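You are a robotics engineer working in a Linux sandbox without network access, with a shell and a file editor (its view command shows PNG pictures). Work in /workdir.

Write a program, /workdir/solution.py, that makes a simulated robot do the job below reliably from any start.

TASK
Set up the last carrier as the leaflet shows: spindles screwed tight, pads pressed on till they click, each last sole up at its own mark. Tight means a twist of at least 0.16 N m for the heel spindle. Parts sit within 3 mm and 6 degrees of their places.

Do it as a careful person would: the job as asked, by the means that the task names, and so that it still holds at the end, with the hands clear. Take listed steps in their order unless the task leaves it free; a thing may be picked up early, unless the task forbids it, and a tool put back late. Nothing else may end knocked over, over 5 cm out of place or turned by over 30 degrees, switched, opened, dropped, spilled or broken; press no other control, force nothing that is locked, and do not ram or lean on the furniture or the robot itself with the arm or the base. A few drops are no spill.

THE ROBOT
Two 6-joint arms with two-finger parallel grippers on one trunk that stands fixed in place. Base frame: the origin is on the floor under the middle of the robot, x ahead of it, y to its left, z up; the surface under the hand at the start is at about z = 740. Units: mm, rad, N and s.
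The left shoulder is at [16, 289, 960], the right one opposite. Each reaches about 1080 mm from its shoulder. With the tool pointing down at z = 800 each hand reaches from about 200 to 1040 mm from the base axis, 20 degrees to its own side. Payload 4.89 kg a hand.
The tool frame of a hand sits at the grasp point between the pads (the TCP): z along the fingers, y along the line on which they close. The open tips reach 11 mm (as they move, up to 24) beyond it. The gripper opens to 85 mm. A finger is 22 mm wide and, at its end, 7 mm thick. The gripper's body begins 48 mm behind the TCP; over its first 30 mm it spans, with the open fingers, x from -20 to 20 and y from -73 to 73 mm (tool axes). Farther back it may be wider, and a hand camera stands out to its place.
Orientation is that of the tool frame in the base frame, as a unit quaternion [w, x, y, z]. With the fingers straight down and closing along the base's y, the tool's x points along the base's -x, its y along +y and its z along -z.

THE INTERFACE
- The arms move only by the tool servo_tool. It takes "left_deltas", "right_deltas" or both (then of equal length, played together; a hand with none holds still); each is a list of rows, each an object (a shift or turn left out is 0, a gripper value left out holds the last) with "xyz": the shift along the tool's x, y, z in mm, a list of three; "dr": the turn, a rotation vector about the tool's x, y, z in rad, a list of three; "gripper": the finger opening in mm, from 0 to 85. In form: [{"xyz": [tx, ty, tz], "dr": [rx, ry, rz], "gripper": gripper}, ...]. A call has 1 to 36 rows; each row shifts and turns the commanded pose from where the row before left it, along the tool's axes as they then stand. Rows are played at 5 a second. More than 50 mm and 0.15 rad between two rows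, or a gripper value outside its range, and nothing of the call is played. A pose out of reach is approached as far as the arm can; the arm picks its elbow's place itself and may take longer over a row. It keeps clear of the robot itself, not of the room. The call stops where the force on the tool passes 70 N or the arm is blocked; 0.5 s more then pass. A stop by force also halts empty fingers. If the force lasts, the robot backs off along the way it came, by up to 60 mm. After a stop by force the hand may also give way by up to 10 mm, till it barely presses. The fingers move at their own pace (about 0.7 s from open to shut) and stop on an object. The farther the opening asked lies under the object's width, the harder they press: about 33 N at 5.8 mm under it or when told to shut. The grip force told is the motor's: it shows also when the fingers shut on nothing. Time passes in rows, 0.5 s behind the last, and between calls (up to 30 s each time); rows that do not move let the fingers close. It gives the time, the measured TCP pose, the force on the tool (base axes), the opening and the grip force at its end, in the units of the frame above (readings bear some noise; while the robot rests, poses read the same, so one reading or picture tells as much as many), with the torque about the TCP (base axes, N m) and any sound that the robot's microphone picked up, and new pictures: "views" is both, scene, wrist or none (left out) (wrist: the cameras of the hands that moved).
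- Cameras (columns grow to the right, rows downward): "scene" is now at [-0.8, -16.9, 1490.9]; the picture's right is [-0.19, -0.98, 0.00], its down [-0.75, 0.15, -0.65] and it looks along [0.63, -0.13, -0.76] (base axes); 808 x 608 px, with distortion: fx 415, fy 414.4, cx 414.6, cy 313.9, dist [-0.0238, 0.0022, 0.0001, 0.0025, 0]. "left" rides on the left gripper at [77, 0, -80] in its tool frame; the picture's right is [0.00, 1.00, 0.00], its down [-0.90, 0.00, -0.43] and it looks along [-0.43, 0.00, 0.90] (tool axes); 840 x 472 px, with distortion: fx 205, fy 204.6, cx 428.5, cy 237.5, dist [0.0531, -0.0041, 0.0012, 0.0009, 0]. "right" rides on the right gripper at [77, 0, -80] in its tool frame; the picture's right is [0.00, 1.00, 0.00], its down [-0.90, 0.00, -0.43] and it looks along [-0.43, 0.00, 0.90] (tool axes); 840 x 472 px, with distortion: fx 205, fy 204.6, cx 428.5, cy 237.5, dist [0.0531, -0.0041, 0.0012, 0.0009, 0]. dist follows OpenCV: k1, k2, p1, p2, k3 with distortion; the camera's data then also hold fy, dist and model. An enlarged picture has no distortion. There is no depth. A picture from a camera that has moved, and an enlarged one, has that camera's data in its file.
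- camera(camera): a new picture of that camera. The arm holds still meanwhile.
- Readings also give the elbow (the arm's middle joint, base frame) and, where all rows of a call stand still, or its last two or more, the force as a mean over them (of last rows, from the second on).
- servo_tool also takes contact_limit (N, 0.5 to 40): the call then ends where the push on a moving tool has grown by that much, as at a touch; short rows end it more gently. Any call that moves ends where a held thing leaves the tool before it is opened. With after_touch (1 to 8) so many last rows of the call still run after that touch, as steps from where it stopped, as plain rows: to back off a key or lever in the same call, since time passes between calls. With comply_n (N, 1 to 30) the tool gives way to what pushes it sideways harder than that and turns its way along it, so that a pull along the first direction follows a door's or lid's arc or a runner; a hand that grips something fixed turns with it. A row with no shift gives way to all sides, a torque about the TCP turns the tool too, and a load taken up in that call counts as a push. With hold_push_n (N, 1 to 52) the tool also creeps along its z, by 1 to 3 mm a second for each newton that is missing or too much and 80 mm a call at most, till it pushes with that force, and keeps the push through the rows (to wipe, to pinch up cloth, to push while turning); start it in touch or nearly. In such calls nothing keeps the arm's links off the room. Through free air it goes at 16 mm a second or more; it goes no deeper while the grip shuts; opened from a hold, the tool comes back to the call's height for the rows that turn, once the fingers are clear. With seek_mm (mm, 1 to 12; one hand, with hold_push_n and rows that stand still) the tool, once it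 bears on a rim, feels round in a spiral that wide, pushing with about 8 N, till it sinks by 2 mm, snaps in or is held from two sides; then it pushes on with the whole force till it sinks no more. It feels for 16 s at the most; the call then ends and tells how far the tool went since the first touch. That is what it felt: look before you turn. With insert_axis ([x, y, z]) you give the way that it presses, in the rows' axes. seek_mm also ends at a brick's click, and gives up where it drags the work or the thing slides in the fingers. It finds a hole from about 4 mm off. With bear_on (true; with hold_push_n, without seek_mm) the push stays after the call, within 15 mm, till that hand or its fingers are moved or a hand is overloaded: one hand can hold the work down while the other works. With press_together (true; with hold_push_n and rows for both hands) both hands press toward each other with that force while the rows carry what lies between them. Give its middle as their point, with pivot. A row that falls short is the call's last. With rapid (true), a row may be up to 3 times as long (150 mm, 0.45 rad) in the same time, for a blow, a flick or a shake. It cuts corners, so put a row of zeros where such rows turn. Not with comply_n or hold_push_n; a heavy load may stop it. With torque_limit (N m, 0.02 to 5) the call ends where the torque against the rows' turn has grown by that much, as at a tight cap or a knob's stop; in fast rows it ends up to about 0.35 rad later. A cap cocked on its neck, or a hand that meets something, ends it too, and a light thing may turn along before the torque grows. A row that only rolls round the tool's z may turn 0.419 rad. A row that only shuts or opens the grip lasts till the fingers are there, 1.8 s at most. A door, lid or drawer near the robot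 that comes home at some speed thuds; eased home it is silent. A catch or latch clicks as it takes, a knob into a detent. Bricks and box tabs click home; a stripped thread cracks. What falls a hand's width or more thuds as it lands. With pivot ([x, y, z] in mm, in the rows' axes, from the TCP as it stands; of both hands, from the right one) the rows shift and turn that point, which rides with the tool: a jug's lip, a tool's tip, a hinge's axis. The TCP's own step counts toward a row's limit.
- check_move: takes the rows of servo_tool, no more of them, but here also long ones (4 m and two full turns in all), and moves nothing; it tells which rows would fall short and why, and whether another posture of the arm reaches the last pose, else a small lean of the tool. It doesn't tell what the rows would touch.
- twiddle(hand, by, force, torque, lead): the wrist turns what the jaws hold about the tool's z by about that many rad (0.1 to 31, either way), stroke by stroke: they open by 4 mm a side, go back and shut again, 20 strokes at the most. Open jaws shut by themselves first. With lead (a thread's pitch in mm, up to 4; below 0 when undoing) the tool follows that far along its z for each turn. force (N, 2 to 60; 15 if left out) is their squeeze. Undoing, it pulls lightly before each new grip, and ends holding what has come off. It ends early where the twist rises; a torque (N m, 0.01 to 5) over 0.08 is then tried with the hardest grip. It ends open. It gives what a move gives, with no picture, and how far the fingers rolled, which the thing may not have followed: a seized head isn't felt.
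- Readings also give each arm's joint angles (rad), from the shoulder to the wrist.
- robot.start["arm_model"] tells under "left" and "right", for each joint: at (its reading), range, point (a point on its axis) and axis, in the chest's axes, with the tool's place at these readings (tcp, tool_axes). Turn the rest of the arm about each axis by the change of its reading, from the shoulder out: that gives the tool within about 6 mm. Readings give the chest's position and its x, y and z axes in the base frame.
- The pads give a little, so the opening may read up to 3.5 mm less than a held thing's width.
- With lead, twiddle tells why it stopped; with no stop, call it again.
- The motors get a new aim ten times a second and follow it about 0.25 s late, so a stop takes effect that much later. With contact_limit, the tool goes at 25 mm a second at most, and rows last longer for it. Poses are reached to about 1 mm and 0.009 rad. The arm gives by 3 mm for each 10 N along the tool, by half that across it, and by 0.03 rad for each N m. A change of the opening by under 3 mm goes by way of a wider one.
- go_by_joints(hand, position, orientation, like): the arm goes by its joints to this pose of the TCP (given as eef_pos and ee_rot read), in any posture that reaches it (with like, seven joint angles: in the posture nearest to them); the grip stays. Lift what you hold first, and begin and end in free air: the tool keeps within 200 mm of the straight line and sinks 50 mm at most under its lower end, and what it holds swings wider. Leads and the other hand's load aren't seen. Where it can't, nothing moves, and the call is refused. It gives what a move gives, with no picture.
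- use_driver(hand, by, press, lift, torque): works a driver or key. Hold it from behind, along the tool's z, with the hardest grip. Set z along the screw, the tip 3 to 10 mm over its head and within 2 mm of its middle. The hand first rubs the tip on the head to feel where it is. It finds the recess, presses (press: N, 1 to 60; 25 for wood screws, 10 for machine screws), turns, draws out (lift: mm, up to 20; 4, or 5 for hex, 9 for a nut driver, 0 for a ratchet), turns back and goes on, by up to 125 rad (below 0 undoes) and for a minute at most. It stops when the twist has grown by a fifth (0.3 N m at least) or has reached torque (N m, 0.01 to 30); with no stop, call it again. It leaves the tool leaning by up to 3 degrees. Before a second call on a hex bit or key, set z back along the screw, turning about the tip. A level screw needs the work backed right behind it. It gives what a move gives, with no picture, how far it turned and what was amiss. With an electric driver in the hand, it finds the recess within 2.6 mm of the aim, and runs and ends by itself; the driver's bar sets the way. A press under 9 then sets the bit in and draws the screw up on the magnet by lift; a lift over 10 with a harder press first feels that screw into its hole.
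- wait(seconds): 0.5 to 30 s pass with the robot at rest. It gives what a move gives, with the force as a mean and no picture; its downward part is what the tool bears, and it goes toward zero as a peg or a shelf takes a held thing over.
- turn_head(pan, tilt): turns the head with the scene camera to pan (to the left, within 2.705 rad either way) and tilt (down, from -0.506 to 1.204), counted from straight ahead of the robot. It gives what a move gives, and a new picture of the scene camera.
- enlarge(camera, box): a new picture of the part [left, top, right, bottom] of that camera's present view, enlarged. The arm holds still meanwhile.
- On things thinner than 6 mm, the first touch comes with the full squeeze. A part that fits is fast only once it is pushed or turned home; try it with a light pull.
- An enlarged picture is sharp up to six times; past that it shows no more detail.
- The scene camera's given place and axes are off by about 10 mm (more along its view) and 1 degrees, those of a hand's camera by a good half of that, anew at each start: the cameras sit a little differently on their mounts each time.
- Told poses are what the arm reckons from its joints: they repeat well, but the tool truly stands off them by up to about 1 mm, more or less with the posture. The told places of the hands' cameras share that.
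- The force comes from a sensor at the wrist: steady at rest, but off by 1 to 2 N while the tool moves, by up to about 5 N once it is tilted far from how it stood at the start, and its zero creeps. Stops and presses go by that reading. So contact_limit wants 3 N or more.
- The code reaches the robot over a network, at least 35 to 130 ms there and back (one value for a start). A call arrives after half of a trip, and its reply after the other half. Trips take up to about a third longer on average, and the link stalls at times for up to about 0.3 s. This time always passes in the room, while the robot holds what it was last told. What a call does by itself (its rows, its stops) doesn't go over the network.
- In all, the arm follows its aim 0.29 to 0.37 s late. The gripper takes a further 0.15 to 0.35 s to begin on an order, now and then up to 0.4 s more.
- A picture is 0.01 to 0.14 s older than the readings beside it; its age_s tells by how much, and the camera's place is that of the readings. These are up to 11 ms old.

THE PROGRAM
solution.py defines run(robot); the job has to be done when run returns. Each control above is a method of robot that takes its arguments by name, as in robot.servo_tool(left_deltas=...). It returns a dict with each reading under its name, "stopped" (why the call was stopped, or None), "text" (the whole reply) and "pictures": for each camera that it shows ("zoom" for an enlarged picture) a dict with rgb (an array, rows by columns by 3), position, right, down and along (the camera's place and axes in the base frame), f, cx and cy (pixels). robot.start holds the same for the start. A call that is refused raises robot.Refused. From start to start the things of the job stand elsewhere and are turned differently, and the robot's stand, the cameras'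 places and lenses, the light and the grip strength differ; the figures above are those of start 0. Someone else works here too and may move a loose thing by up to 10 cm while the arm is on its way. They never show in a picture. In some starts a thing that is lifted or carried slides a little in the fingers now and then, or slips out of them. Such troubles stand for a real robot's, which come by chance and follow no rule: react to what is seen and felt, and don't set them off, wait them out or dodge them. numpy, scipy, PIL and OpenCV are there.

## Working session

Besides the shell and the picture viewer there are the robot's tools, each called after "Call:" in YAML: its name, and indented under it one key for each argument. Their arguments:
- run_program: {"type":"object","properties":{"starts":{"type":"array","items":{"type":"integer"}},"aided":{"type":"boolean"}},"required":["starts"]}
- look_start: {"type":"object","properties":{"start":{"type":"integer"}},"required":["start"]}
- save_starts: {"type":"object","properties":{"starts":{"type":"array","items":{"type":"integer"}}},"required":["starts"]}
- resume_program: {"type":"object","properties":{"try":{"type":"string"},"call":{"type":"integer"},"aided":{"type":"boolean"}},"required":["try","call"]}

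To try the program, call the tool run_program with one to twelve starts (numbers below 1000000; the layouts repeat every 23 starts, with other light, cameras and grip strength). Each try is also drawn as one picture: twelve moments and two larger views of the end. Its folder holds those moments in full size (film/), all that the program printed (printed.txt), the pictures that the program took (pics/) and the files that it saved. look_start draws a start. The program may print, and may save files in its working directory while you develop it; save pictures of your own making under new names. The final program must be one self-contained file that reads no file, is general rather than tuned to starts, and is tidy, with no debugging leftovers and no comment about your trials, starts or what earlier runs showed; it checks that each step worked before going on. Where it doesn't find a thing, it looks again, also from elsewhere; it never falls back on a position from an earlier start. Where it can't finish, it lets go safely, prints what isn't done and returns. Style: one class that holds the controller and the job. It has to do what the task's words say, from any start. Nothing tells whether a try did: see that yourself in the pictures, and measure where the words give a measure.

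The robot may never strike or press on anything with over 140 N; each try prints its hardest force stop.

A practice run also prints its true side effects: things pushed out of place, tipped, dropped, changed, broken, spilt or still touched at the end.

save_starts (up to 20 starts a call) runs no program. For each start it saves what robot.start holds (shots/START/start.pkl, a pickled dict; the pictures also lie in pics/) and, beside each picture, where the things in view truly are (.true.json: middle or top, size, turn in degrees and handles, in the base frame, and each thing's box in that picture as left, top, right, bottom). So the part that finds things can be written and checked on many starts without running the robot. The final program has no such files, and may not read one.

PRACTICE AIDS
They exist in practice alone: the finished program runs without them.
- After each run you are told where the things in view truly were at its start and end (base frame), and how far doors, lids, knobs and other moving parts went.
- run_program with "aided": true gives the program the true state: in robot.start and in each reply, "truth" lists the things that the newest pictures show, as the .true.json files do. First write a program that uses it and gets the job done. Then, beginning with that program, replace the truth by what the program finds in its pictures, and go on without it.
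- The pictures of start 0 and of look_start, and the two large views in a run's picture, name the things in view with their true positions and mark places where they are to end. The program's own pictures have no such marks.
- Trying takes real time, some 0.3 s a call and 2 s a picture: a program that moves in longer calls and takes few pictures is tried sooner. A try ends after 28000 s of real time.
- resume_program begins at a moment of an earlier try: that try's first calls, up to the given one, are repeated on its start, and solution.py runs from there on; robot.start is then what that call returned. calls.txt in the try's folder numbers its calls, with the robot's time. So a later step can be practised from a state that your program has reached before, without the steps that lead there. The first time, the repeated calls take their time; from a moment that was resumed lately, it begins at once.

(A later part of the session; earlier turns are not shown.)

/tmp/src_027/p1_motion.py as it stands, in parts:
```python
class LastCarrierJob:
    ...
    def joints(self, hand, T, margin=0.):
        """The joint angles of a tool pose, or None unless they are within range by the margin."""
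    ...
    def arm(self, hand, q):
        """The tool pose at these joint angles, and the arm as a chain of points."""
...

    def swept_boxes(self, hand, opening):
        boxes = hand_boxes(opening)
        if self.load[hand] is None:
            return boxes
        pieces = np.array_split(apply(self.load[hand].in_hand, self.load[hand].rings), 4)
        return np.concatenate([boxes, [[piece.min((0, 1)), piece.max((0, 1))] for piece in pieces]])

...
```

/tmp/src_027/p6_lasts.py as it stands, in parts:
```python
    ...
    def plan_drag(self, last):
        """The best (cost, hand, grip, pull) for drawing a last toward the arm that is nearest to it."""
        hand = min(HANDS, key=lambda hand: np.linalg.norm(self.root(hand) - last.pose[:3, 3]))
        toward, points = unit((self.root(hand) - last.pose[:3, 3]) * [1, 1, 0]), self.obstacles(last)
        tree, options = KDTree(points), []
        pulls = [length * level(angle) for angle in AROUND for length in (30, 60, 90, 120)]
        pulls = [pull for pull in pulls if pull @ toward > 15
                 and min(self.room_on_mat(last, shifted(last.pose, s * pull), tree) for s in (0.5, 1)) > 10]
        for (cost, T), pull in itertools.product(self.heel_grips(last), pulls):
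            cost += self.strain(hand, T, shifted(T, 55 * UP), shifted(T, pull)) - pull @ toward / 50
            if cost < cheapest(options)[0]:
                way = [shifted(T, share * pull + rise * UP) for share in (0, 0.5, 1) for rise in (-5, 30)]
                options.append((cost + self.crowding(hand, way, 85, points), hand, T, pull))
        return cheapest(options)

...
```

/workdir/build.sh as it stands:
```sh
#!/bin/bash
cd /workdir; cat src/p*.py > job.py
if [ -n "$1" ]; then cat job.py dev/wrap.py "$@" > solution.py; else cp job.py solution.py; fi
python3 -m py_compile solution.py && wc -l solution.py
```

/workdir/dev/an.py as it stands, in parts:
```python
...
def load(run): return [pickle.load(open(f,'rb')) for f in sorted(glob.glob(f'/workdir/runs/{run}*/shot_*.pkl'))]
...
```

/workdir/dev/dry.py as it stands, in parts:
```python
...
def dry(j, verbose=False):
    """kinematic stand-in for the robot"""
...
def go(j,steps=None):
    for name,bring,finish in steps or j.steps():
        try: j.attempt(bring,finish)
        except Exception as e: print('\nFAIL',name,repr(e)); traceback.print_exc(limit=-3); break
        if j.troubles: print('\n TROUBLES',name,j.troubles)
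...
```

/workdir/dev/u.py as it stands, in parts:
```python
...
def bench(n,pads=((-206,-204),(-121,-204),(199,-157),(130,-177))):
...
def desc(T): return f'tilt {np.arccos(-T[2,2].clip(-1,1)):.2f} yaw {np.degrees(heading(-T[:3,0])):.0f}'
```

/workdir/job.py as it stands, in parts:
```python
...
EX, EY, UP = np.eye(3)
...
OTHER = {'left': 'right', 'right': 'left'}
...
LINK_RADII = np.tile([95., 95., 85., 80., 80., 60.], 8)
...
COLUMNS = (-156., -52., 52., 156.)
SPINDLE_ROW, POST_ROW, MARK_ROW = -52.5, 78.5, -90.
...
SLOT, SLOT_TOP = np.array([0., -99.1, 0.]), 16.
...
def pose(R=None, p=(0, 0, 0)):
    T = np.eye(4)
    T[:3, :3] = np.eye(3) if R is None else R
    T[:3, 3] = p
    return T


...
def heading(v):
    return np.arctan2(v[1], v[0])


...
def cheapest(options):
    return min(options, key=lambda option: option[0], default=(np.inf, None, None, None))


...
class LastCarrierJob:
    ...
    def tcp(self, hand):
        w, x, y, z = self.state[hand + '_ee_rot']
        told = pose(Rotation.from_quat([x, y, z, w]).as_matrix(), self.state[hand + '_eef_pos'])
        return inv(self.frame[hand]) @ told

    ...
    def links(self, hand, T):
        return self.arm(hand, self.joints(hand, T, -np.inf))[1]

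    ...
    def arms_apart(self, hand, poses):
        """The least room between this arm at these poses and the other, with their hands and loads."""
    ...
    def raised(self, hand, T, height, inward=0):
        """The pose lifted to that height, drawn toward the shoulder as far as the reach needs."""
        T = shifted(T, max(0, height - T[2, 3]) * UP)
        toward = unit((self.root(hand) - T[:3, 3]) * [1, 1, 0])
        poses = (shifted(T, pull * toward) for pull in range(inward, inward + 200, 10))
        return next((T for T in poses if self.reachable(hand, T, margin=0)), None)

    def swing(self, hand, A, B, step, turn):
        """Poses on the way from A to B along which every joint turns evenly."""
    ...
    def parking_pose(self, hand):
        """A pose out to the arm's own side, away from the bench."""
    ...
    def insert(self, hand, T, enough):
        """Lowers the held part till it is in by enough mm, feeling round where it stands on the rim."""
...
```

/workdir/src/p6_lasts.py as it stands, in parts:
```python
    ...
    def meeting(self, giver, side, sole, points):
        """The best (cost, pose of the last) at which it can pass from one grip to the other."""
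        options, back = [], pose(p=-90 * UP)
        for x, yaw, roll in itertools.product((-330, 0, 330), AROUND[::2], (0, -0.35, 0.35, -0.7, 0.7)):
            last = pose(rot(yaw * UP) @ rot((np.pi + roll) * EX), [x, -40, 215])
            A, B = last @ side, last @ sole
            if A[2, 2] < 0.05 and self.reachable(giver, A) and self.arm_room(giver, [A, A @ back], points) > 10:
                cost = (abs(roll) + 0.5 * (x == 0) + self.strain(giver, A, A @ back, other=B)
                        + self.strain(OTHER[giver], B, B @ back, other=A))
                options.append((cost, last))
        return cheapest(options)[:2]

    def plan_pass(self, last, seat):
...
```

Call:
resume_program:
  try: "027_start26"
  call: 700
  aided: true

```text
start 26: the program ran to its end; ended at 1611 s after 95 calls; force stops 0; side effects: none; picture: runs/030_start26/film.png
truly, at the start (base frame, mm): carrier plate middle [832.0, -68.0, 763.0], turned -135.0 degrees; toe post middle [519.0, -123.0, 799.0], turned -135.0 degrees; left-foot yellow last middle [1033.0, 127.0, 779.0], turned -53.0 degrees; toe post middle [477.0, -166.0, 799.0], turned -135.0 degrees; right-foot yellow last middle [545.0, -362.0, 779.0], turned -37.0 degrees; toe post middle [434.0, -208.0, 799.0], turned -135.0 degrees; left-foot blue last middle [1125.0, 218.0, 779.0], turned -53.0 degrees; toe post middle [392.0, -250.0, 799.0], turned -135.0 degrees; right-foot blue last middle [637.0, -269.0, 779.0], turned -37.0 degrees; lot tag middle [703.0, 61.0, 774.0], turned -135.0 degrees; heel spindle middle [1014.0, 372.0, 800.0], turned -135.0 degrees; toe pad middle [868.0, 189.0, 757.0], turned -20.0 degrees; heel spindle middle [972.0, 329.0, 800.0], turned -135.0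 degrees; toe pad middle [728.0, 114.0, 757.0], turned -30.0 degrees; heel spindle middle [929.0, 287.0, 800.0], turned -135.0 degrees; toe pad middle [663.0, 22.0, 757.0], turned 76.0 degrees
truly, at the end (base frame, mm): carrier plate middle [832.0, -68.0, 763.0], turned -135.0 degrees; left-foot yellow last middle [953.0, 31.0, 840.0], turned -45.0 degrees; toe post middle [924.0, -86.0, 791.0], turned -151.0 degrees; right-foot yellow last middle [879.0, -42.0, 840.0], turned -44.0 degrees; toe post middle [850.0, -160.0, 791.0], turned -135.0 degrees; left-foot blue last middle [1125.0, 219.0, 779.0], turned -53.0 degrees; toe post middle [777.0, -233.0, 791.0], turned -134.0 degrees; right-foot blue last middle [734.0, -192.0, 840.0], turned -45.0 degrees; lot tag middle [762.0, 3.0, 788.0], turned -135.0 degrees; heel spindle middle [684.0, -141.0, 792.0], turned -172.0 degrees; toe pad middle [998.0, -13.0, 832.0], turned -35.0 degrees; heel spindle middle [758.0, -68.0, 792.0], turned -24.0 degrees; toe pad middle [924.0, -86.0, 832.0], turned -61.0 degrees; heel spindle middle [831.0, 6.0, 792.0], turned -79.0 degrees; toe pad middle [850.0, -160.0, 832.0], turned 60.0 degrees; heel spindle middle [905.0, 79.0, 792.0], turned -147.0 degrees
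clock 1611 wall 191
```

```bash
cd /workdir && ./lg 030_start26 702 750 '!park' | cut -c1-170
```

```text
703 travel/move l 30 [-295.6 17.8 120.2] F [-0.7 1.4 -0.1] w 85.1 0.0
704 look left approach/view_of
 fit settle_last last 0.88 [-280.86 3.7 19.55] moved [-0.68 -1.36 -0.05] [0 0 0]
705 approach/move l 6 [-296.1 16.6 78.6] F [-0.5 1.4 0.2] w 85.1 0.0
706 drag/feel l 18 {5} [-297.3 15.9 28.1] F [-0.4 1.5 -0.1] w 85.1 0.0
707 drag/move l 3 [-297.4 16.0 31.1] F [-0.3 1.3 -0.2] w 85.1 0.2
708 drag/fingers l 2 [-297.5 16.0 34.2] F [-0.4 1.4 2.7] w 61.2 21.1
709 drag/drag l 6 [-283.4 -8.1 35.2] F [-4.1 7.9 5.1] w 59.2 14.1
710 drag/fingers l 2 [-283.3 -8.1 35.3] F [-0.6 1.9 0.1] w 84.7 0.0
711 drag/feel l 12 {15} [-283.0 -10.5 90.7] F [-0.2 1.5 -0.3] w 84.7 0.0
SEARCH last [-267.54 -20.99 19.55]
713 travel/move l 8 [-177.0 -91.7 240.5] F [0.2 -1.2 -0.1] w 84.7 0.0
714 look left <genexpr>/view_from_above
FOUND [-267.14 -19.31 19.58] [0.97 -0.09 -0.21]
716 travel/move l 25 [-283.9 -1.6 119.7] F [-0.5 0.3 0.2] w 84.7 0.0
717 look left approach/view_of
 fit settle_last last 0.83 [-267.7 -20.43 19.49] moved [-0.56 -1.11 -0.11] [-0.01 0 0]
718 approach/move l 6 [-285.7 -3.0 73.3] F [-0.9 0.4 0.2] w 84.7 0.0
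719 pick/feel l 10 {7} [-285.8 -3.2 25.7] F [-0.1 0.4 0.4] w 84.7 0.0
720 pick/move l 3 [-284.8 -2.8 24.9] F [-0.6 0.4 0.2] w 84.7 0.1
721 take/fingers l 2 [-285.3 -3.2 26.2] F [-1.7 -0.1 2] w 60.5 27.6
722 rise/move l 9 [-284.7 -2.8 74.4] F [-0.6 0.4 -5.6] w 60.5 27.7
724 travel/move l 7 [-279.9 -11.1 260.0] F [-0.6 0 -5] w 60.5 28.4
726 travel/move l 16 [305.9 11.3 261.5] F [-0.9 -0.5 -4.9] w 60.5 27.5
728 travel/move l 5 [305.5 13.3 153.6] F [-1 -0.2 -4.9] w 60.5 27.1
729 lay_down/feel l 19 {5} [306.0 14.0 58.0] F [-0.8 0 -4.6] w 60.5 27.9
730 lay_down/feel l 16 {5} [305.8 15.3 26.3] F [-1.8 -0.4 -1.4] w 60.1 28.1 TOUCH14 
731 let_go/fingers l 2 [305.8 15.3 26.3] F [-0.9 -0.7 0] w 84.7 0.2
732 rise/move l 4 [306.1 14.8 86.3] F [-0.8 -0.6 0.1] w 84.7 0.1
734 travel/move l 17 [-154.9 -11.2 154.2] F [-0.3 0.7 -0.5] w 84.7 0.1
735 look left inspect/view_of
 fit relocate spindle 0.73 [-156.76 -52.76 0] moved [-0.93 -0.02 0] [0 0 0]
739 travel/move r 16 [305.7 15.2 119.3] F [-0.4 -1.2 -0.4] w 85.1 0.0
740 look right approach/view_of
 fit settle_last last 0.96 [329.94 12.07 19.27] moved [-0.26 2.16 -0.33] [0.01 0.01 0]
741 approach/move r 6 [305.3 17.2 77.5] F [0 -0.9 0.2] w 85.1 0.1
742 pick/feel r 10 {7} [305.2 17.4 30.6] F [0 -1.3 0.4] w 85.1 0.2
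743 pick/move r 3 [305.7 16.4 29.4] F [-0.2 -0.8 0.4] w 85.1 0.0
744 take/fingers r 2 [305.8 17.7 30.8] F [1 0.7 2.2] w 58.7 29.2
745 rise/move r 9 [305.2 16.3 79.0] F [-0.2 -1.4 -6.1] w 58.7 28.4
747 travel/move r 14 [324.4 -22.7 235.1] F [-3.1 -2.7 -2.5] w 58.7 29.1
749 travel/move l 27 [357.2 -85.8 318.0] F [0 0.1 0.1] w 75.9 0.0
750 look right pass_last/measure_last
```

```bash
cd /workdir && ./build.sh dev/d5.py && cd dev && (timeout 500 python3 dry.py 3 5 & timeout 500 python3 dry.py 7 9 "(765,-68,-135)"; wait) 2>&1 | cut -c1-600
```

```text
2232 solution.py
stand 3: l0.0>l0.0 l0.0>l0.0 l0.1>l0.1 l0.3>l0.3 l0.7>l0.7 r0.1>r0.1 r0.0>r0.0 r0.0>r0.0 r0.5>r0.5 r0.1>r0.1 r0.0>r0.0 l0.4>l0.4 l0.0>l0.0 r0.4>l0.1 r0.4>l0.1 l0.5>l0.5 r0.4>l0.3 l0.5>l0.5 r0.4>l0.1 | rows 758s cpu 160s
stand 7: l0.0>l0.0 l0.0>l0.0 l0.0>l0.0 l0.0>l0.0 l0.0>l0.0 l0.0>l0.0 l0.0>l0.0 l0.1>l0.1 l0.0>l0.0 l0.1>l0.1 l0.1>l0.1 r0.1>r0.1 l0.5>l0.6 l0.4>r0.1 r0.4>l0.1 l0.2>l0.2 r0.4>l0.1 l0.2>l0.2 r0.4>l0.1 | rows 774s cpu 193s
stand 5: l0.0>l0.0 l0.0>l0.0 l0.0>l0.0 l0.1>l0.1 r0.4>r0.4 r0.0>r0.0 r0.0>r0.0 r0.0>r0.0 r0.4>r0.4 r0.0>r0.0 r0.0>r0.0 r0.2>r0.2 r0.0>r0.0 r0.4>l0.1 r0.4>l0.1 l0.5>l0.5 r0.4>l0.3 l0.5>l0.5 r0.4>l0.1 | rows 740s cpu 115s
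stand 9: l0.0>l0.0 l0.0>l0.0 l0.0>l0.0 l0.0>l0.0 r0.1>r0.1 r0.0>r0.0 r0.0>r0.0 l0.1>l0.1 r0.1>r0.1 r0.0>r0.0 r0.0>r0.0 r0.0>r0.0 r0.0>r0.0 r0.4>l0.1 r0.4>l0.1 l0.4>l0.4 r0.4>l0.1 l0.5>l0.5 r0.4>l0.1 | rows 736s cpu 113s
stand (765,-68,-135): l0.0>l0.0 l0.0>l0.0 l0.0>l0.0 l0.0>l0.0 l0.4>l0.4 r0.0>r0.0 r0.0>r0.0 r0.0>r0.0 r0.3>r0.3 r0.0>r0.0 r0.0>r0.0 r0.3>r0.3 r0.0>r0.0 r0.4>l0.1 r0.4>l0.1 l0.4>l0.4 r0.4>l0.1 l0.2>l0.2 l0.2>r0.4 
 TROUBLES last 4 ['no free way for the right arm', 'no free way for the right arm', 'no free way for the right arm']
| rows 802s cpu 154s
```

```bash
cd /workdir/dev && cat > h6.py <<'E'
from dry import *
j=dry(bench((765,-68,-135)))
steps=j.steps()
for p,(x,y) in zip([p for p in j.parts if p.kind=='spindle'],[(c,SPINDLE_ROW) for c in COLUMNS]): vars(p).update(pose=pose(p=[x,y,0]),placed=True)
for p,(x,y) in zip([p for p in j.parts if p.kind=='post'],[(c,POST_ROW) for c in COLUMNS]): vars(p).update(pose=pose(p=[x,y,0]),placed=True)
for p,(x,y) in zip([p for p in j.parts if p.kind=='pad'],[(c,POST_ROW) for c in COLUMNS]): vars(p).update(pose=pose(p=[x,y,63]),placed=True)
for p in j.parts:
    if p.kind=='tag': vars(p).update(pose=pose(p=SLOT+16*UP),placed=True)
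tr=j.travel
def travel(hand,goal,*a,**k):
    try: return tr(hand,goal,*a,**k)
    except RuntimeError:
        print('\nNOWAY',[f.name for f in traceback.extract_stack()][-5:-1],hand,j.tcp(hand)[:3,3],desc(j.tcp(hand)),'->',goal[:3,3],desc(goal),'other',j.tcp(OTHER[hand])[:3,3],desc(j.tcp(OTHER[hand])),j.load[hand] is not None, 'apart',j.arms_apart(hand,[j.tcp(hand)]),j.arms_apart(hand,[goal])); raise
j.travel=travel
pp=j.plan_pass
dr=j.drag
def drag(l): p=l.pose[:3,3]; r=dr(l); print('drag',r,p,l.pose[:3,3],end=' '); return r
j.drag=drag
pl=j.pass_last
def pass_last(l): print('pass',l.way.giver,l.source[:3,3],l.way.place[:3,3],np.degrees(heading(l.way.place[:3,0])),end=' '); return pl(l)
j.pass_last=pass_last
go(j,steps[13:17])
E
python3 h6.py
```

```text
r0.4pass right [409.95   4.4   19.6 ] [330. -40. 215.] 29.999999999999996 >l0.1 r0.4pass right [279.98   4.46  19.61] [330. -40. 215.] 29.999999999999996 >l0.1 l0.4>l0.4 r0.4pass right [330.21   9.92  19.6 ] [330. -40. 215.] 119.99999999999999 >l0.1 drag True [-410.      4.5    19.41] [-294.09  -26.55   19.61] l0.2pass left [-294.09  -26.55   19.61] [330. -40. 215.] 29.999999999999996 
NOWAY ['set_last', 'bring_last', 'pass_last', 'pass_last'] right [958.   170.57 359.  ] tilt 0.00 yaw 63 -> [254.83 -83.4  311.04] tilt 0.45 yaw 30 other [343.86 -32.   235.  ] tilt 1.57 yaw 30 False apart 24.017967849184004 -4.057522802601575
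pass left [-294.09  -26.55   19.61] [330. -40. 215.] 29.999999999999996 
NOWAY ['set_last', 'bring_last', 'pass_last', 'pass_last'] right [958.   170.57 359.  ] tilt 0.00 yaw 63 -> [254.83 -83.4  311.04] tilt 0.45 yaw 30 other [343.86 -32.   235.  ] tilt 1.57 yaw 30 False apart 24.017967849183805 -4.057522802601795
pass left [-294.09  -26.55   19.61] [330. -40. 215.] 29.999999999999996 
NOWAY ['set_last', 'bring_last', 'pass_last', 'pass_last'] right [958.   170.57 359.  ] tilt 0.00 yaw 63 -> [254.83 -83.4  311.04] tilt 0.45 yaw 30 other [343.86 -32.   235.  ] tilt 1.57 yaw 30 False apart 24.017967849183805 -4.057522802601795
>l0.2 l0.2pass left [-294.09  -26.55   19.61] [330. -40. 215.] 0.0 >r0.4 
 TROUBLES last 4 ['no free way for the right arm', 'no free way for the right arm', 'no free way for the right arm']
```

```bash
cd /workdir/dev && cat > h7.py <<'E'
from dry import *
def ready(n):
    j=dry(bench(n))
    for kind,y,z in (('spindle',SPINDLE_ROW,0),('post',POST_ROW,0),('pad',POST_ROW,63)):
        for p,c in zip([p for p in j.parts if p.kind==kind],COLUMNS): vars(p).update(pose=pose(p=[c,y,z]),placed=True)
    for p in j.parts:
        if p.kind=='tag': vars(p).update(pose=pose(p=SLOT+16*UP),placed=True)
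    return j
def gap(j,hand,T,other): return (cdist(j.links(hand,T),j.links(OTHER[hand],other))-LINK_RADII-LINK_RADII[:,None]).min()
if __name__=='__main__':
  for n in sys.argv[1:]:
    j=ready(eval(n)); pl=j.pass_last; print(n)
    def pass_last(l):
        w=l.way; A=w.place@w.side; B=w.place@w.sole@pose(p=-80*UP); t=OTHER[w.giver]; P=j.parking_pose(t)
        out=[]
        for lift in (0,100,200):
            R=j.raised(t,B,B[2,3]+lift); 
            out.append(None if R is None else round(min(gap(j,t,T,A) for T in j.swing(t,j.raised(t,P,R[2,3]),R,45,.14)[0][::4])))
        print('\n  pass',w.giver,w.place[:3,3],np.degrees(heading(w.place[:3,0])).round(),'goal gap',gap(j,t,B,A).round(),out,end=' '); return pl(l)
    j.pass_last=pass_last
    go(j,j.steps()[13:17]); print()
E
(python3 h7.py "(765,-68,-135)" 2 3 > /tmp/o1 & python3 h7.py 7 9 1 0 > /tmp/o2; wait); cat /tmp/o1 /tmp/o2 | cut -c1-200
```

```text
(765,-68,-135)
r0.4
  pass right [330. -40. 215.] 30.0 goal gap 54.0 [54, 55, 96] >l0.1 r0.4
  pass right [330. -40. 215.] 30.0 goal gap 54.0 [54, 55, 96] >l0.1 l0.4>l0.4 r0.4
  pass right [330. -40. 215.] 120.0 goal gap 23.0 [23, 35, 72] >l0.1 l0.2
  pass left [330. -40. 215.] 30.0 goal gap 75.0 [-26, -26, -26] 
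  pass left [330. -40. 215.] 30.0 goal gap 75.0 [-26, -26, -26] 
  pass left [330. -40. 215.] 30.0 goal gap 75.0 [-26, -26, -26] >l0.2 l0.2
  pass left [330. -40. 215.] 0.0 goal gap 136.0 [94, 94, 94] >r0.4 
 TROUBLES last 4 ['no free way for the right arm', 'no free way for the right arm', 'no free way for the right arm']

2
r0.4
  pass right [330. -40. 215.] 30.0 goal gap 30.0 [30, 36, 50] >l0.1 r0.4
  pass right [330. -40. 215.] 30.0 goal gap 30.0 [30, 36, 50] >l0.1 l0.2
  pass left [330. -40. 215.] 0.0 goal gap 49.0 [2, 2, 2] >r0.1 l0.4>l0.4 r0.4
  pass right [330. -40. 215.] 120.0 goal gap -2.0 [-2, 0, 30] >l0.1 
3
r0.4
  pass right [330. -40. 215.] 30.0 goal gap 79.0 [79, 82, 140] >l0.1 r0.4
  pass right [330. -40. 215.] 30.0 goal gap 79.0 [79, 82, 140] >l0.1 l0.5>l0.5 r0.4
  pass right [330. -40. 215.] 120.0 goal gap 21.0 [21, 41, 78] >l0.3 l0.5>l0.5 r0.4
  pass right [330. -40. 215.] 120.0 goal gap 45.0 [45, 67, 104] >l0.1 
7
l0.4
  pass left [330. -40. 215.] 90.0 goal gap 24.0 [24, 35, 58] >r0.1 r0.4
  pass right [330. -40. 215.] -150.0 goal gap 63.0 [-2, -2, -2] >l0.1 l0.2>l0.2 r0.4
  pass right [330. -40. 215.] 0.0 goal gap 122.0 [96, 96, 96] >l0.1 l0.2>l0.2 r0.4
  pass right [330. -40. 215.] 0.0 goal gap 122.0 [96, 96, 96] >l0.1 
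9
r0.4
  pass right [330. -40. 215.] 30.0 goal gap 24.0 [24, 28, 67] >l0.1 r0.4
  pass right [330. -40. 215.] 30.0 goal gap 24.0 [24, 28, 67] >l0.1 l0.4>l0.4 r0.4
  pass right [330. -40. 215.] 120.0 goal gap -8.0 [-8, 0, 46] >l0.1 l0.5>l0.5 r0.4
  pass right [330. -40. 215.] 120.0 goal gap -8.0 [-8, 0, 46] >l0.1 
1
r0.4
  pass right [330. -40. 215.] 30.0 goal gap 81.0 [81, 81, 121] >l0.1 r0.4
  pass right [330. -40. 215.] 30.0 goal gap 81.0 [81, 81, 121] >l0.1 l0.5>l0.5 r0.4
  pass right [330. -40. 215.] 120.0 goal gap 50.0 [50, 65, 93] >l0.1 l0.4>l0.4 r0.4
  pass right [330. -40. 215.] 120.0 goal gap 50.0 [50, 65, 93] >l0.1 
0
r0.4
  pass right [330. -40. 215.] 30.0 goal gap -19.0 [-19, -5, 15] >l0.2 r0.4
  pass right [330. -40. 215.] 30.0 goal gap -19.0 [-19, -5, 15] >l0.2 l0.5>l0.5 r0.4
  pass right [330. -40. 215.] 90.0 goal gap 59.0 [59, 65, 99] >l0.1 l0.4>l0.4 r0.4
  pass right [330. -40. 215.] 90.0 goal gap 59.0 [59, 65, 99] >l0.2 
```

```bash
cd /workdir && python3 - <<'E'
import sys; sys.path.insert(0,'/workdir/dev'); from ed import *
sub('p6_lasts.py',('''                options.append((cost, last))
        return cheapest(options)[:2]
''','''                if cost < cheapest(options)[0]:
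                    options.append((cost + self.crossing(OTHER[giver], B @ back, A) / 15, last))
        return cheapest(options)[:2]
'''))
sub('p1_motion.py',('''    def swept_boxes(self''','''    def crossing(self, hand, T, other):
        """How deep the arm would cut into the other one at its pose, when it swings from its parking place to T."""
        start, end = (self.joints(hand, stop, -np.inf) for stop in (self.parking_pose(hand), T))
        beside, reach = self.links(OTHER[hand], other), LINK_RADII + LINK_RADII[:, None]
        gaps = [(cdist(self.arm(hand, q)[1], beside) - reach).min() for q in np.linspace(start, end, 20)]
        return min(0, gaps[-1]) - min(0, *gaps)

    def swept_boxes(self'''))
E
./build.sh dev/d5.py; cd dev; (python3 h7.py "(765,-68,-135)" 2 3 "(761,-68,-135)" 5 > /tmp/o1 & python3 h7.py 7 9 1 0 > /tmp/o2; wait); cat /tmp/o1 /tmp/o2 | tr -d '\n' | sed 's/ goal gap / /g; s/\[330. -40. 215.\]//g; s/  */ /g' | fold -w 200
```

```text
2240 solution.py
(765,-68,-135)r0.4 pass right 30.0 54.0 [54, 55, 96] >l0.1 r0.4 pass right 30.0 54.0 [54, 55, 96] >l0.1 l0.4>l0.4 r0.4 pass right 120.0 23.0 [23, 35, 72] >l0.1 l0.2 pass left 0.0 136.0 [94, 94, 94] >r
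0.4 2r0.4 pass right 30.0 30.0 [30, 36, 50] >l0.1 r0.4 pass right 30.0 30.0 [30, 36, 50] >l0.1 l0.2 pass left 0.0 49.0 [2, 2, 2] >r0.1 l0.4>l0.4 r0.4 pass right 120.0 -2.0 [-2, 0, 30] >l0.1 3r0.4 pass
 right 30.0 79.0 [79, 82, 140] >l0.1 r0.4 pass right 30.0 79.0 [79, 82, 140] >l0.1 l0.5>l0.5 r0.4 pass right 120.0 21.0 [21, 41, 78] >l0.3 l0.5>l0.5 r0.4 pass right 120.0 45.0 [45, 67, 104] >l0.1 (761
,-68,-135)r0.4 pass right 30.0 53.0 [53, 54, 91] >l0.1 r0.4 pass right 30.0 53.0 [53, 54, 91] >l0.1 l0.4>l0.4 r0.4 pass right 120.0 22.0 [22, 33, 67] >l0.1 l0.2 pass left 0.0 135.0 [91, 91, 91] >r0.4 
5r0.4 pass right 30.0 51.0 [51, 56, 111] >l0.1 r0.4 pass right 30.0 51.0 [51, 56, 111] >l0.1 l0.5>l0.5 r0.4 pass right 120.0 -7.0 [-7, 9, 52] >l0.3 l0.5>l0.5 r0.4 pass right 120.0 17.0 [17, 41, 82] >l
0.1 7l0.4 pass left 90.0 24.0 [24, 35, 58] >r0.1 r0.4 pass right -150.0 63.0 [-2, -2, -2] >l0.1 l0.2>l0.2 r0.4 pass right 0.0 122.0 [96, 96, 96] >l0.1 l0.2>l0.2 r0.4 pass right 0.0 122.0 [96, 96, 96] 
>l0.1 9r0.4 pass right 30.0 24.0 [24, 28, 67] >l0.1 r0.4 pass right 30.0 24.0 [24, 28, 67] >l0.1 l0.4>l0.4 r0.4 pass right 120.0 -8.0 [-8, 0, 46] >l0.1 l0.5>l0.5 r0.4 pass right 120.0 -8.0 [-8, 0, 46]
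 >l0.1 1r0.4 pass right 30.0 81.0 [81, 81, 121] >l0.1 r0.4 pass right 30.0 81.0 [81, 81, 121] >l0.1 l0.5>l0.5 r0.4 pass right 120.0 50.0 [50, 65, 93] >l0.1 l0.4>l0.4 r0.4 pass right 120.0 50.0 [50, 65
, 93] >l0.1 0r0.4 pass right 30.0 -19.0 [-19, -5, 15] >l0.2 r0.4 pass right 30.0 -19.0 [-19, -5, 15] >l0.2 l0.5>l0.5 r0.4 pass right 90.0 59.0 [59, 65, 99] >l0.1 l0.4>l0.4 r0.4 pass right 90.0 59.0 [5
9, 65, 99] >l0.2 
```

Call:
run_program:
  starts: [12,13,14,15,16,17]
  aided: false

```text
start 12: the program ran to its end; ended at 1580 s after 824 calls; force stops 0; side effects: none; picture: runs/031_start12/film.png
truly, at the start (base frame, mm): carrier plate middle [832.0, -68.0, 763.0], turned -135.0 degrees; toe post middle [519.0, -123.0, 799.0], turned -135.0 degrees; left-foot yellow last middle [1033.0, 127.0, 779.0], turned -53.0 degrees; toe post middle [477.0, -166.0, 799.0], turned -135.0 degrees; right-foot yellow last middle [545.0, -362.0, 779.0], turned -37.0 degrees; toe post middle [434.0, -208.0, 799.0], turned -135.0 degrees; left-foot blue last middle [1125.0, 218.0, 779.0], turned -53.0 degrees; toe post middle [392.0, -250.0, 799.0], turned -135.0 degrees; right-foot blue last middle [637.0, -269.0, 779.0], turned -37.0 degrees; lot tag middle [703.0, 61.0, 774.0], turned -135.0 degrees; heel spindle middle [1014.0, 372.0, 800.0], turned -135.0 degrees; toe pad middle [834.0, 232.0, 757.0], turned -38.0 degrees; heel spindle middle [972.0, 329.0, 800.0], turned -135.0 degrees; toe pad middle [761.0, 68.0, 757.0], turned 148.0 degrees; heel spindle middle [929.0, 287.0, 800.0], turned -135.0 degrees; toe pad middle [642.0, -13.0, 757.0], turned 22.0 degrees
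truly, at the end (base frame, mm): carrier plate middle [831.0, -68.0, 763.0], turned -135.0 degrees; toe post middle [997.0, -14.0, 791.0], turned -15.0 degrees; left-foot yellow last middle [953.0, 31.0, 840.0], turned -45.0 degrees; toe post middle [924.0, -87.0, 791.0], turned -135.0 degrees; right-foot yellow last middle [879.0, -43.0, 840.0], turned -45.0 degrees; toe post middle [851.0, -161.0, 791.0], turned -135.0 degrees; left-foot blue last middle [808.0, -118.0, 840.0], turned -45.0 degrees; toe post middle [777.0, -234.0, 791.0], turned -135.0 degrees; right-foot blue last middle [735.0, -192.0, 840.0], turned -44.0 degrees; lot tag middle [762.0, 2.0, 788.0], turned -135.0 degrees; heel spindle middle [684.0, -142.0, 792.0], turned -174.0 degrees; toe pad middle [777.0, -234.0, 832.0], turned -68.0 degrees; heel spindle middle [757.0, -68.0, 792.0], turned -54.0 degrees; toe pad middle [851.0, -161.0, 832.0], turned 133.0 degrees; heel spindle middle [904.0, 79.0, 792.0], turned -39.0 degrees; toe pad middle [924.0, -87.0, 832.0], turned 7.0 degrees
The carrier is set up.
clock 1580 wall 2092

start 13: the program ran to its end; ended at 1545 s after 816 calls; force stops 0; side effects: none; picture: runs/031_start13/film.png
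truly, at the start (base frame, mm): carrier plate middle [536.0, 490.0, 763.0], turned -90.0 degrees; toe post middle [354.0, 230.0, 799.0], turned -90.0 degrees; left-foot yellow last middle [541.0, 770.0, 779.0], turned -8.0 degrees; toe post middle [354.0, 170.0, 799.0], turned -90.0 degrees; right-foot yellow last middle [541.0, 80.0, 779.0], turned 8.0 degrees; toe post middle [354.0, 110.0, 799.0], turned -90.0 degrees; left-foot blue last middle [541.0, 900.0, 779.0], turned -8.0 degrees; toe post middle [354.0, 50.0, 799.0], turned -90.0 degrees; right-foot blue last middle [541.0, 210.0, 779.0], turned 8.0 degrees; lot tag middle [354.0, 490.0, 774.0], turned -90.0 degrees; heel spindle middle [354.0, 930.0, 800.0], turned -90.0 degrees; toe pad middle [381.0, 677.0, 757.0], turned 174.0 degrees; heel spindle middle [354.0, 870.0, 800.0], turned -90.0 degrees; toe pad middle [354.0, 605.0, 757.0], turned -90.0 degrees; heel spindle middle [354.0, 810.0, 800.0], turned -90.0 degrees; toe pad middle [349.0, 412.0, 757.0], turned 175.0 degrees
truly, at the end (base frame, mm): carrier plate middle [535.0, 490.0, 763.0], turned -90.0 degrees; toe post middle [614.0, 333.0, 791.0], turned -75.0 degrees; left-foot yellow last middle [551.0, 648.0, 840.0], turned 1.0 degrees; toe post middle [613.0, 438.0, 791.0], turned -60.0 degrees; right-foot yellow last middle [551.0, 542.0, 840.0], turned 0.0 degrees; toe post middle [614.0, 542.0, 791.0], turned -45.0 degrees; left-foot blue last middle [554.0, 438.0, 840.0], turned -1.0 degrees; toe post middle [614.0, 646.0, 791.0], turned -14.0 degrees; right-foot blue last middle [554.0, 332.0, 840.0], turned 0.0 degrees; lot tag middle [436.0, 489.0, 788.0], turned -90.0 degrees; heel spindle middle [483.0, 334.0, 792.0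], turned 113.0 degrees; toe pad middle [614.0, 646.0, 832.0], turned 145.0 degrees; heel spindle middle [483.0, 438.0, 792.0], turned -145.0 degrees; toe pad middle [614.0, 542.0, 832.0], turned -120.0 degrees; heel spindle middle [483.0, 646.0, 792.0], turned 23.0 degrees; toe pad middle [614.0, 333.0, 832.0], turned 160.0 degrees
The carrier is set up.
clock 1545 wall 1966

start 14: the program ran to its end; ended at 2234 s after 969 calls; force stops 0; side effects: none; picture: runs/031_start14/film.png
truly, at the start (base frame, mm): carrier plate middle [536.0, 490.0, 763.0], turned -90.0 degrees; toe post middle [354.0, 230.0, 799.0], turned -90.0 degrees; left-foot yellow last middle [541.0, 770.0, 779.0], turned -8.0 degrees; toe post middle [354.0, 170.0, 799.0], turned -90.0 degrees; right-foot yellow last middle [541.0, 80.0, 779.0], turned 8.0 degrees; toe post middle [354.0, 110.0, 799.0], turned -90.0 degrees; left-foot blue last middle [541.0, 900.0, 779.0], turned -8.0 degrees; toe post middle [354.0, 50.0, 799.0], turned -90.0 degrees; right-foot blue last middle [541.0, 210.0, 779.0], turned 8.0 degrees; lot tag middle [354.0, 490.0, 774.0], turned -90.0 degrees; heel spindle middle [354.0, 930.0, 800.0], turned -90.0 degrees; toe pad middle [382.0, 704.0, 757.0], turned -101.0 degrees; heel spindle middle [354.0, 870.0, 800.0], turned -90.0 degrees; toe pad middle [329.0, 614.0, 757.0], turned 140.0 degrees; heel spindle middle [354.0, 810.0, 800.0], turned -90.0 degrees; toe pad middle [391.0, 341.0, 757.0], turned 170.0 degrees
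truly, at the end (base frame, mm): carrier plate middle [536.0, 490.0, 763.0], turned -90.0 degrees; toe post middle [614.0, 438.0, 791.0], turned -60.0 degrees; left-foot yellow last middle [540.0, 770.0, 779.0], turned -8.0 degrees; toe post middle [615.0, 542.0, 791.0], turned -50.0 degrees; right-foot yellow last middle [540.0, 79.0, 779.0], turned 8.0 degrees; toe post middle [615.0, 646.0, 791.0], turned -20.0 degrees; left-foot blue last middle [540.0, 900.0, 779.0], turned -8.0 degrees; toe post middle [626.0, 669.0, 773.0], turned -92.0 degrees; right-foot blue last middle [540.0, 210.0, 779.0], turned 8.0 degrees; lot tag middle [354.0, 490.0, 774.0], turned -90.0 degrees; heel spindle middle [484.0, 438.0, 792.0], turned -9.0 degrees; toe pad middle [382.0, 704.0, 757.0], turned -101.0 degrees; heel spindle middle [484.0, 334.0, 792.0], turned -142.0 degrees; toe pad middle [329.0, 614.0, 757.0], turned 139.0 degrees; heel spindle middle [483.0, 646.0, 792.0], turned 6.0 degrees; toe pad middle [391.0, 341.0, 757.0], turned 170.0 degrees
[step 5 call 353: the post is not seen on its seat]
[step 5 call 365: the post is not seen on its seat]
[step 5 call 422: the post is not seen on its seat]
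[step 8 call 624: a post was not found again]
[step 8 call 748: a post was not found again]
[step 8 call 873: a post was not found again]
[step 8 call 943: no post can be brought there]
[step 8 call 948: no post can be brought there]
[step 8 call 952: no post can be brought there]
[step 8 call 956: no post can be brought there]
[step 8 call 960: no post can be brought there]
Stopped because no post can be brought there. Not done: toe post 4, toe pad 1, toe pad 2, toe pad 3, toe pad 4, lot tag, last 1, last 2, last 3, last 4, check at mark 1, check at mark 2, check at mark 3, check at mark 4.
clock 2234 wall 4552

start 15: the program ran to its end; ended at 1219 s after 656 calls; force stops 0; side effects: none; picture: runs/031_start15/film.png
truly, at the start (base frame, mm): carrier plate middle [536.0, 540.0, 763.0], turned -90.0 degrees; toe post middle [354.0, 280.0, 799.0], turned -90.0 degrees; left-foot yellow last middle [541.0, 820.0, 779.0], turned -8.0 degrees; toe post middle [354.0, 220.0, 799.0], turned -90.0 degrees; right-foot yellow last middle [541.0, 130.0, 779.0], turned 8.0 degrees; toe post middle [354.0, 160.0, 799.0], turned -90.0 degrees; left-foot blue last middle [541.0, 950.0, 779.0], turned -8.0 degrees; toe post middle [354.0, 100.0, 799.0], turned -90.0 degrees; right-foot blue last middle [541.0, 260.0, 779.0], turned 8.0 degrees; lot tag middle [354.0, 540.0, 774.0], turned -90.0 degrees; heel spindle middle [354.0, 980.0, 800.0], turned -90.0 degrees; toe pad middle [312.0, 720.0, 754.0], turned 103.0 degrees; heel spindle middle [354.0, 920.0, 800.0], turned -90.0 degrees; toe pad middle [312.0, 621.0, 754.0], turned -27.0 degrees; heel spindle middle [354.0, 860.0, 800.0], turned -90.0 degrees; toe pad middle [324.0, 434.0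, 757.0], turned 85.0 degrees
truly, at the end (base frame, mm): carrier plate middle [536.0, 540.0, 763.0], turned -90.0 degrees; toe post middle [615.0, 384.0, 791.0], turned -75.0 degrees; left-foot yellow last middle [541.0, 820.0, 779.0], turned -8.0 degrees; toe post middle [615.0, 488.0, 791.0], turned -60.0 degrees; right-foot yellow last middle [541.0, 129.0, 779.0], turned 8.0 degrees; toe post middle [614.0, 592.0, 791.0], turned -46.0 degrees; left-foot blue last middle [541.0, 950.0, 779.0], turned -8.0 degrees; toe post middle [615.0, 695.0, 791.0], turned -15.0 degrees; right-foot blue last middle [540.0, 262.0, 779.0], turned 10.0 degrees; lot tag middle [438.0, 539.0, 788.0], turned -90.0 degrees; heel spindle middle [484.0, 696.0, 792.0], turned 22.0 degrees; toe pad middle [614.0, 592.0, 832.0], turned 15.0 degrees; heel spindle middle [484.0, 384.0, 792.0], turned -144.0 degrees; toe pad middle [615.0, 384.0, 832.0], turned -84.0 degrees; heel spindle middle [484.0, 488.0, 792.0], turned 9.0 degrees; toe pad middle [615.0, 488.0, 832.0], turned 70.0 degrees
[step 14 call 552: the right arm did not get to its goal]
[step 14 call 564: the right arm did not get to its goal]
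[step 14 call 576: the right arm did not get to its goal]
[step 14 call 631: the right arm did not get to its goal]
[step 14 call 643: the right arm did not get to its goal]
Stopped because the right arm did not get to its goal. Not done: last 1, last 2, last 3, last 4, check at mark 1, check at mark 2, check at mark 3, check at mark 4.
clock 1219 wall 1585

start 16: the program ran to its end; ended at 1788 s after 960 calls; force stops 0; side effects: none; picture: runs/031_start16/film.png
truly, at the start (base frame, mm): carrier plate middle [761.0, -139.0, 763.0], turned -135.0 degrees; toe post middle [448.0, -194.0, 799.0], turned -135.0 degrees; left-foot yellow last middle [963.0, 56.0, 779.0], turned -53.0 degrees; toe post middle [406.0, -236.0, 799.0], turned -135.0 degrees; right-foot yellow last middle [474.0, -432.0, 779.0], turned -37.0 degrees; toe post middle [363.0, -279.0, 799.0], turned -135.0 degrees; left-foot blue last middle [1054.0, 148.0, 779.0], turned -53.0 degrees; toe post middle [321.0, -321.0, 799.0], turned -135.0 degrees; right-foot blue last middle [566.0, -340.0, 779.0], turned -37.0 degrees; lot tag middle [632.0, -10.0, 774.0], turned -135.0 degrees; heel spindle middle [943.0, 301.0, 800.0], turned -135.0 degrees; toe pad middle [678.0, 73.0, 757.0], turned 128.0 degrees; heel spindle middle [901.0, 259.0, 800.0], turned -135.0 degrees; toe pad middle [631.0, 46.0, 755.0], turned -127.0 degrees; heel spindle middle [858.0, 216.0, 800.0], turned -135.0 degrees; toe pad middle [596.0, -93.0, 757.0], turned -33.0 degrees
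truly, at the end (base frame, mm): carrier plate middle [761.0, -139.0, 763.0], turned -135.0 degrees; toe post middle [927.0, -84.0, 791.0], turned 149.0 degrees; left-foot yellow last middle [882.0, -39.0, 840.0], turned -46.0 degrees; toe post middle [854.0, -157.0, 791.0], turned -135.0 degrees; right-foot yellow last middle [809.0, -113.0, 840.0], turned -45.0 degrees; toe post middle [780.0, -232.0, 791.0], turned -135.0 degrees; left-foot blue last middle [738.0, -188.0, 840.0], turned -45.0 degrees; toe post middle [707.0, -305.0, 791.0], turned -135.0 degrees; right-foot blue last middle [664.0, -262.0, 840.0], turned -44.0 degrees; lot tag middle [691.0, -68.0, 788.0], turned -135.0 degrees; heel spindle middle [613.0, -212.0, 792.0], turned -67.0 degrees; toe pad middle [927.0, -84.0, 832.0], turned 112.0 degrees; heel spindle middle [834.0, 9.0, 792.0], turned -161.0 degrees; toe pad middle [707.0, -305.0, 832.0], turned -170.0 degrees; heel spindle middle [687.0, -138.0, 792.0], turned -160.0 degrees; toe pad middle [780.0, -232.0, 832.0], turned -48.0 degrees
[step 15 call 660: the last does not go on its spindle]
[step 15 call 702: the last does not go on its spindle]
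The carrier is set up.
clock 1788 wall 2287

start 17: the program ran to its end; ended at 1580 s after 831 calls; force stops 0; side effects: none; picture: runs/031_start17/film.png
truly, at the start (base frame, mm): carrier plate middle [761.0, -68.0, 763.0], turned -135.0 degrees; toe post middle [448.0, -123.0, 799.0], turned -135.0 degrees; left-foot yellow last middle [963.0, 127.0, 779.0], turned -53.0 degrees; toe post middle [406.0, -166.0, 799.0], turned -135.0 degrees; right-foot yellow last middle [474.0, -362.0, 779.0], turned -37.0 degrees; toe post middle [363.0, -208.0, 799.0], turned -135.0 degrees; left-foot blue last middle [1054.0, 218.0, 779.0], turned -53.0 degrees; toe post middle [321.0, -250.0, 799.0], turned -135.0 degrees; right-foot blue last middle [566.0, -269.0, 779.0], turned -37.0 degrees; lot tag middle [632.0, 61.0, 774.0], turned -135.0 degrees; heel spindle middle [943.0, 372.0, 800.0], turned -135.0 degrees; toe pad middle [711.0, 164.0, 757.0], turned 45.0 degrees; heel spindle middle [901.0, 329.0, 800.0], turned -135.0 degrees; toe pad middle [687.0, 121.0, 757.0], turned 150.0 degrees; heel spindle middle [858.0, 287.0, 800.0], turned -135.0 degrees; toe pad middle [561.0, 1.0, 757.0], turned 14.0 degrees
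truly, at the end (base frame, mm): carrier plate middle [761.0, -68.0, 763.0], turned -135.0 degrees; toe post middle [927.0, -12.0, 791.0], turned 165.0 degrees; left-foot yellow last middle [883.0, 32.0, 840.0], turned -45.0 degrees; toe post middle [853.0, -86.0, 791.0], turned -135.0 degrees; right-foot yellow last middle [808.0, -43.0, 840.0], turned -45.0 degrees; toe post middle [780.0, -159.0, 791.0], turned -135.0 degrees; left-foot blue last middle [738.0, -117.0, 840.0], turned -45.0 degrees; toe post middle [706.0, -233.0, 791.0], turned -135.0 degrees; right-foot blue last middle [664.0, -191.0, 840.0], turned -44.0 degrees; lot tag middle [691.0, 3.0, 788.0], turned -135.0 degrees; heel spindle middle [760.0, 6.0, 792.0], turned -55.0 degrees; toe pad middle [853.0, -86.0, 832.0], turned 29.0 degrees; heel spindle middle [613.0, -141.0, 792.0], turned -159.0 degrees; toe pad middle [780.0, -159.0, 832.0], turned 135.0 degrees; heel spindle middle [687.0, -67.0, 792.0], turned -53.0 degrees; toe pad middle [706.0, -233.0, 832.0], turned -16.0 degrees
The carrier is set up.
clock 1580 wall 2009
```

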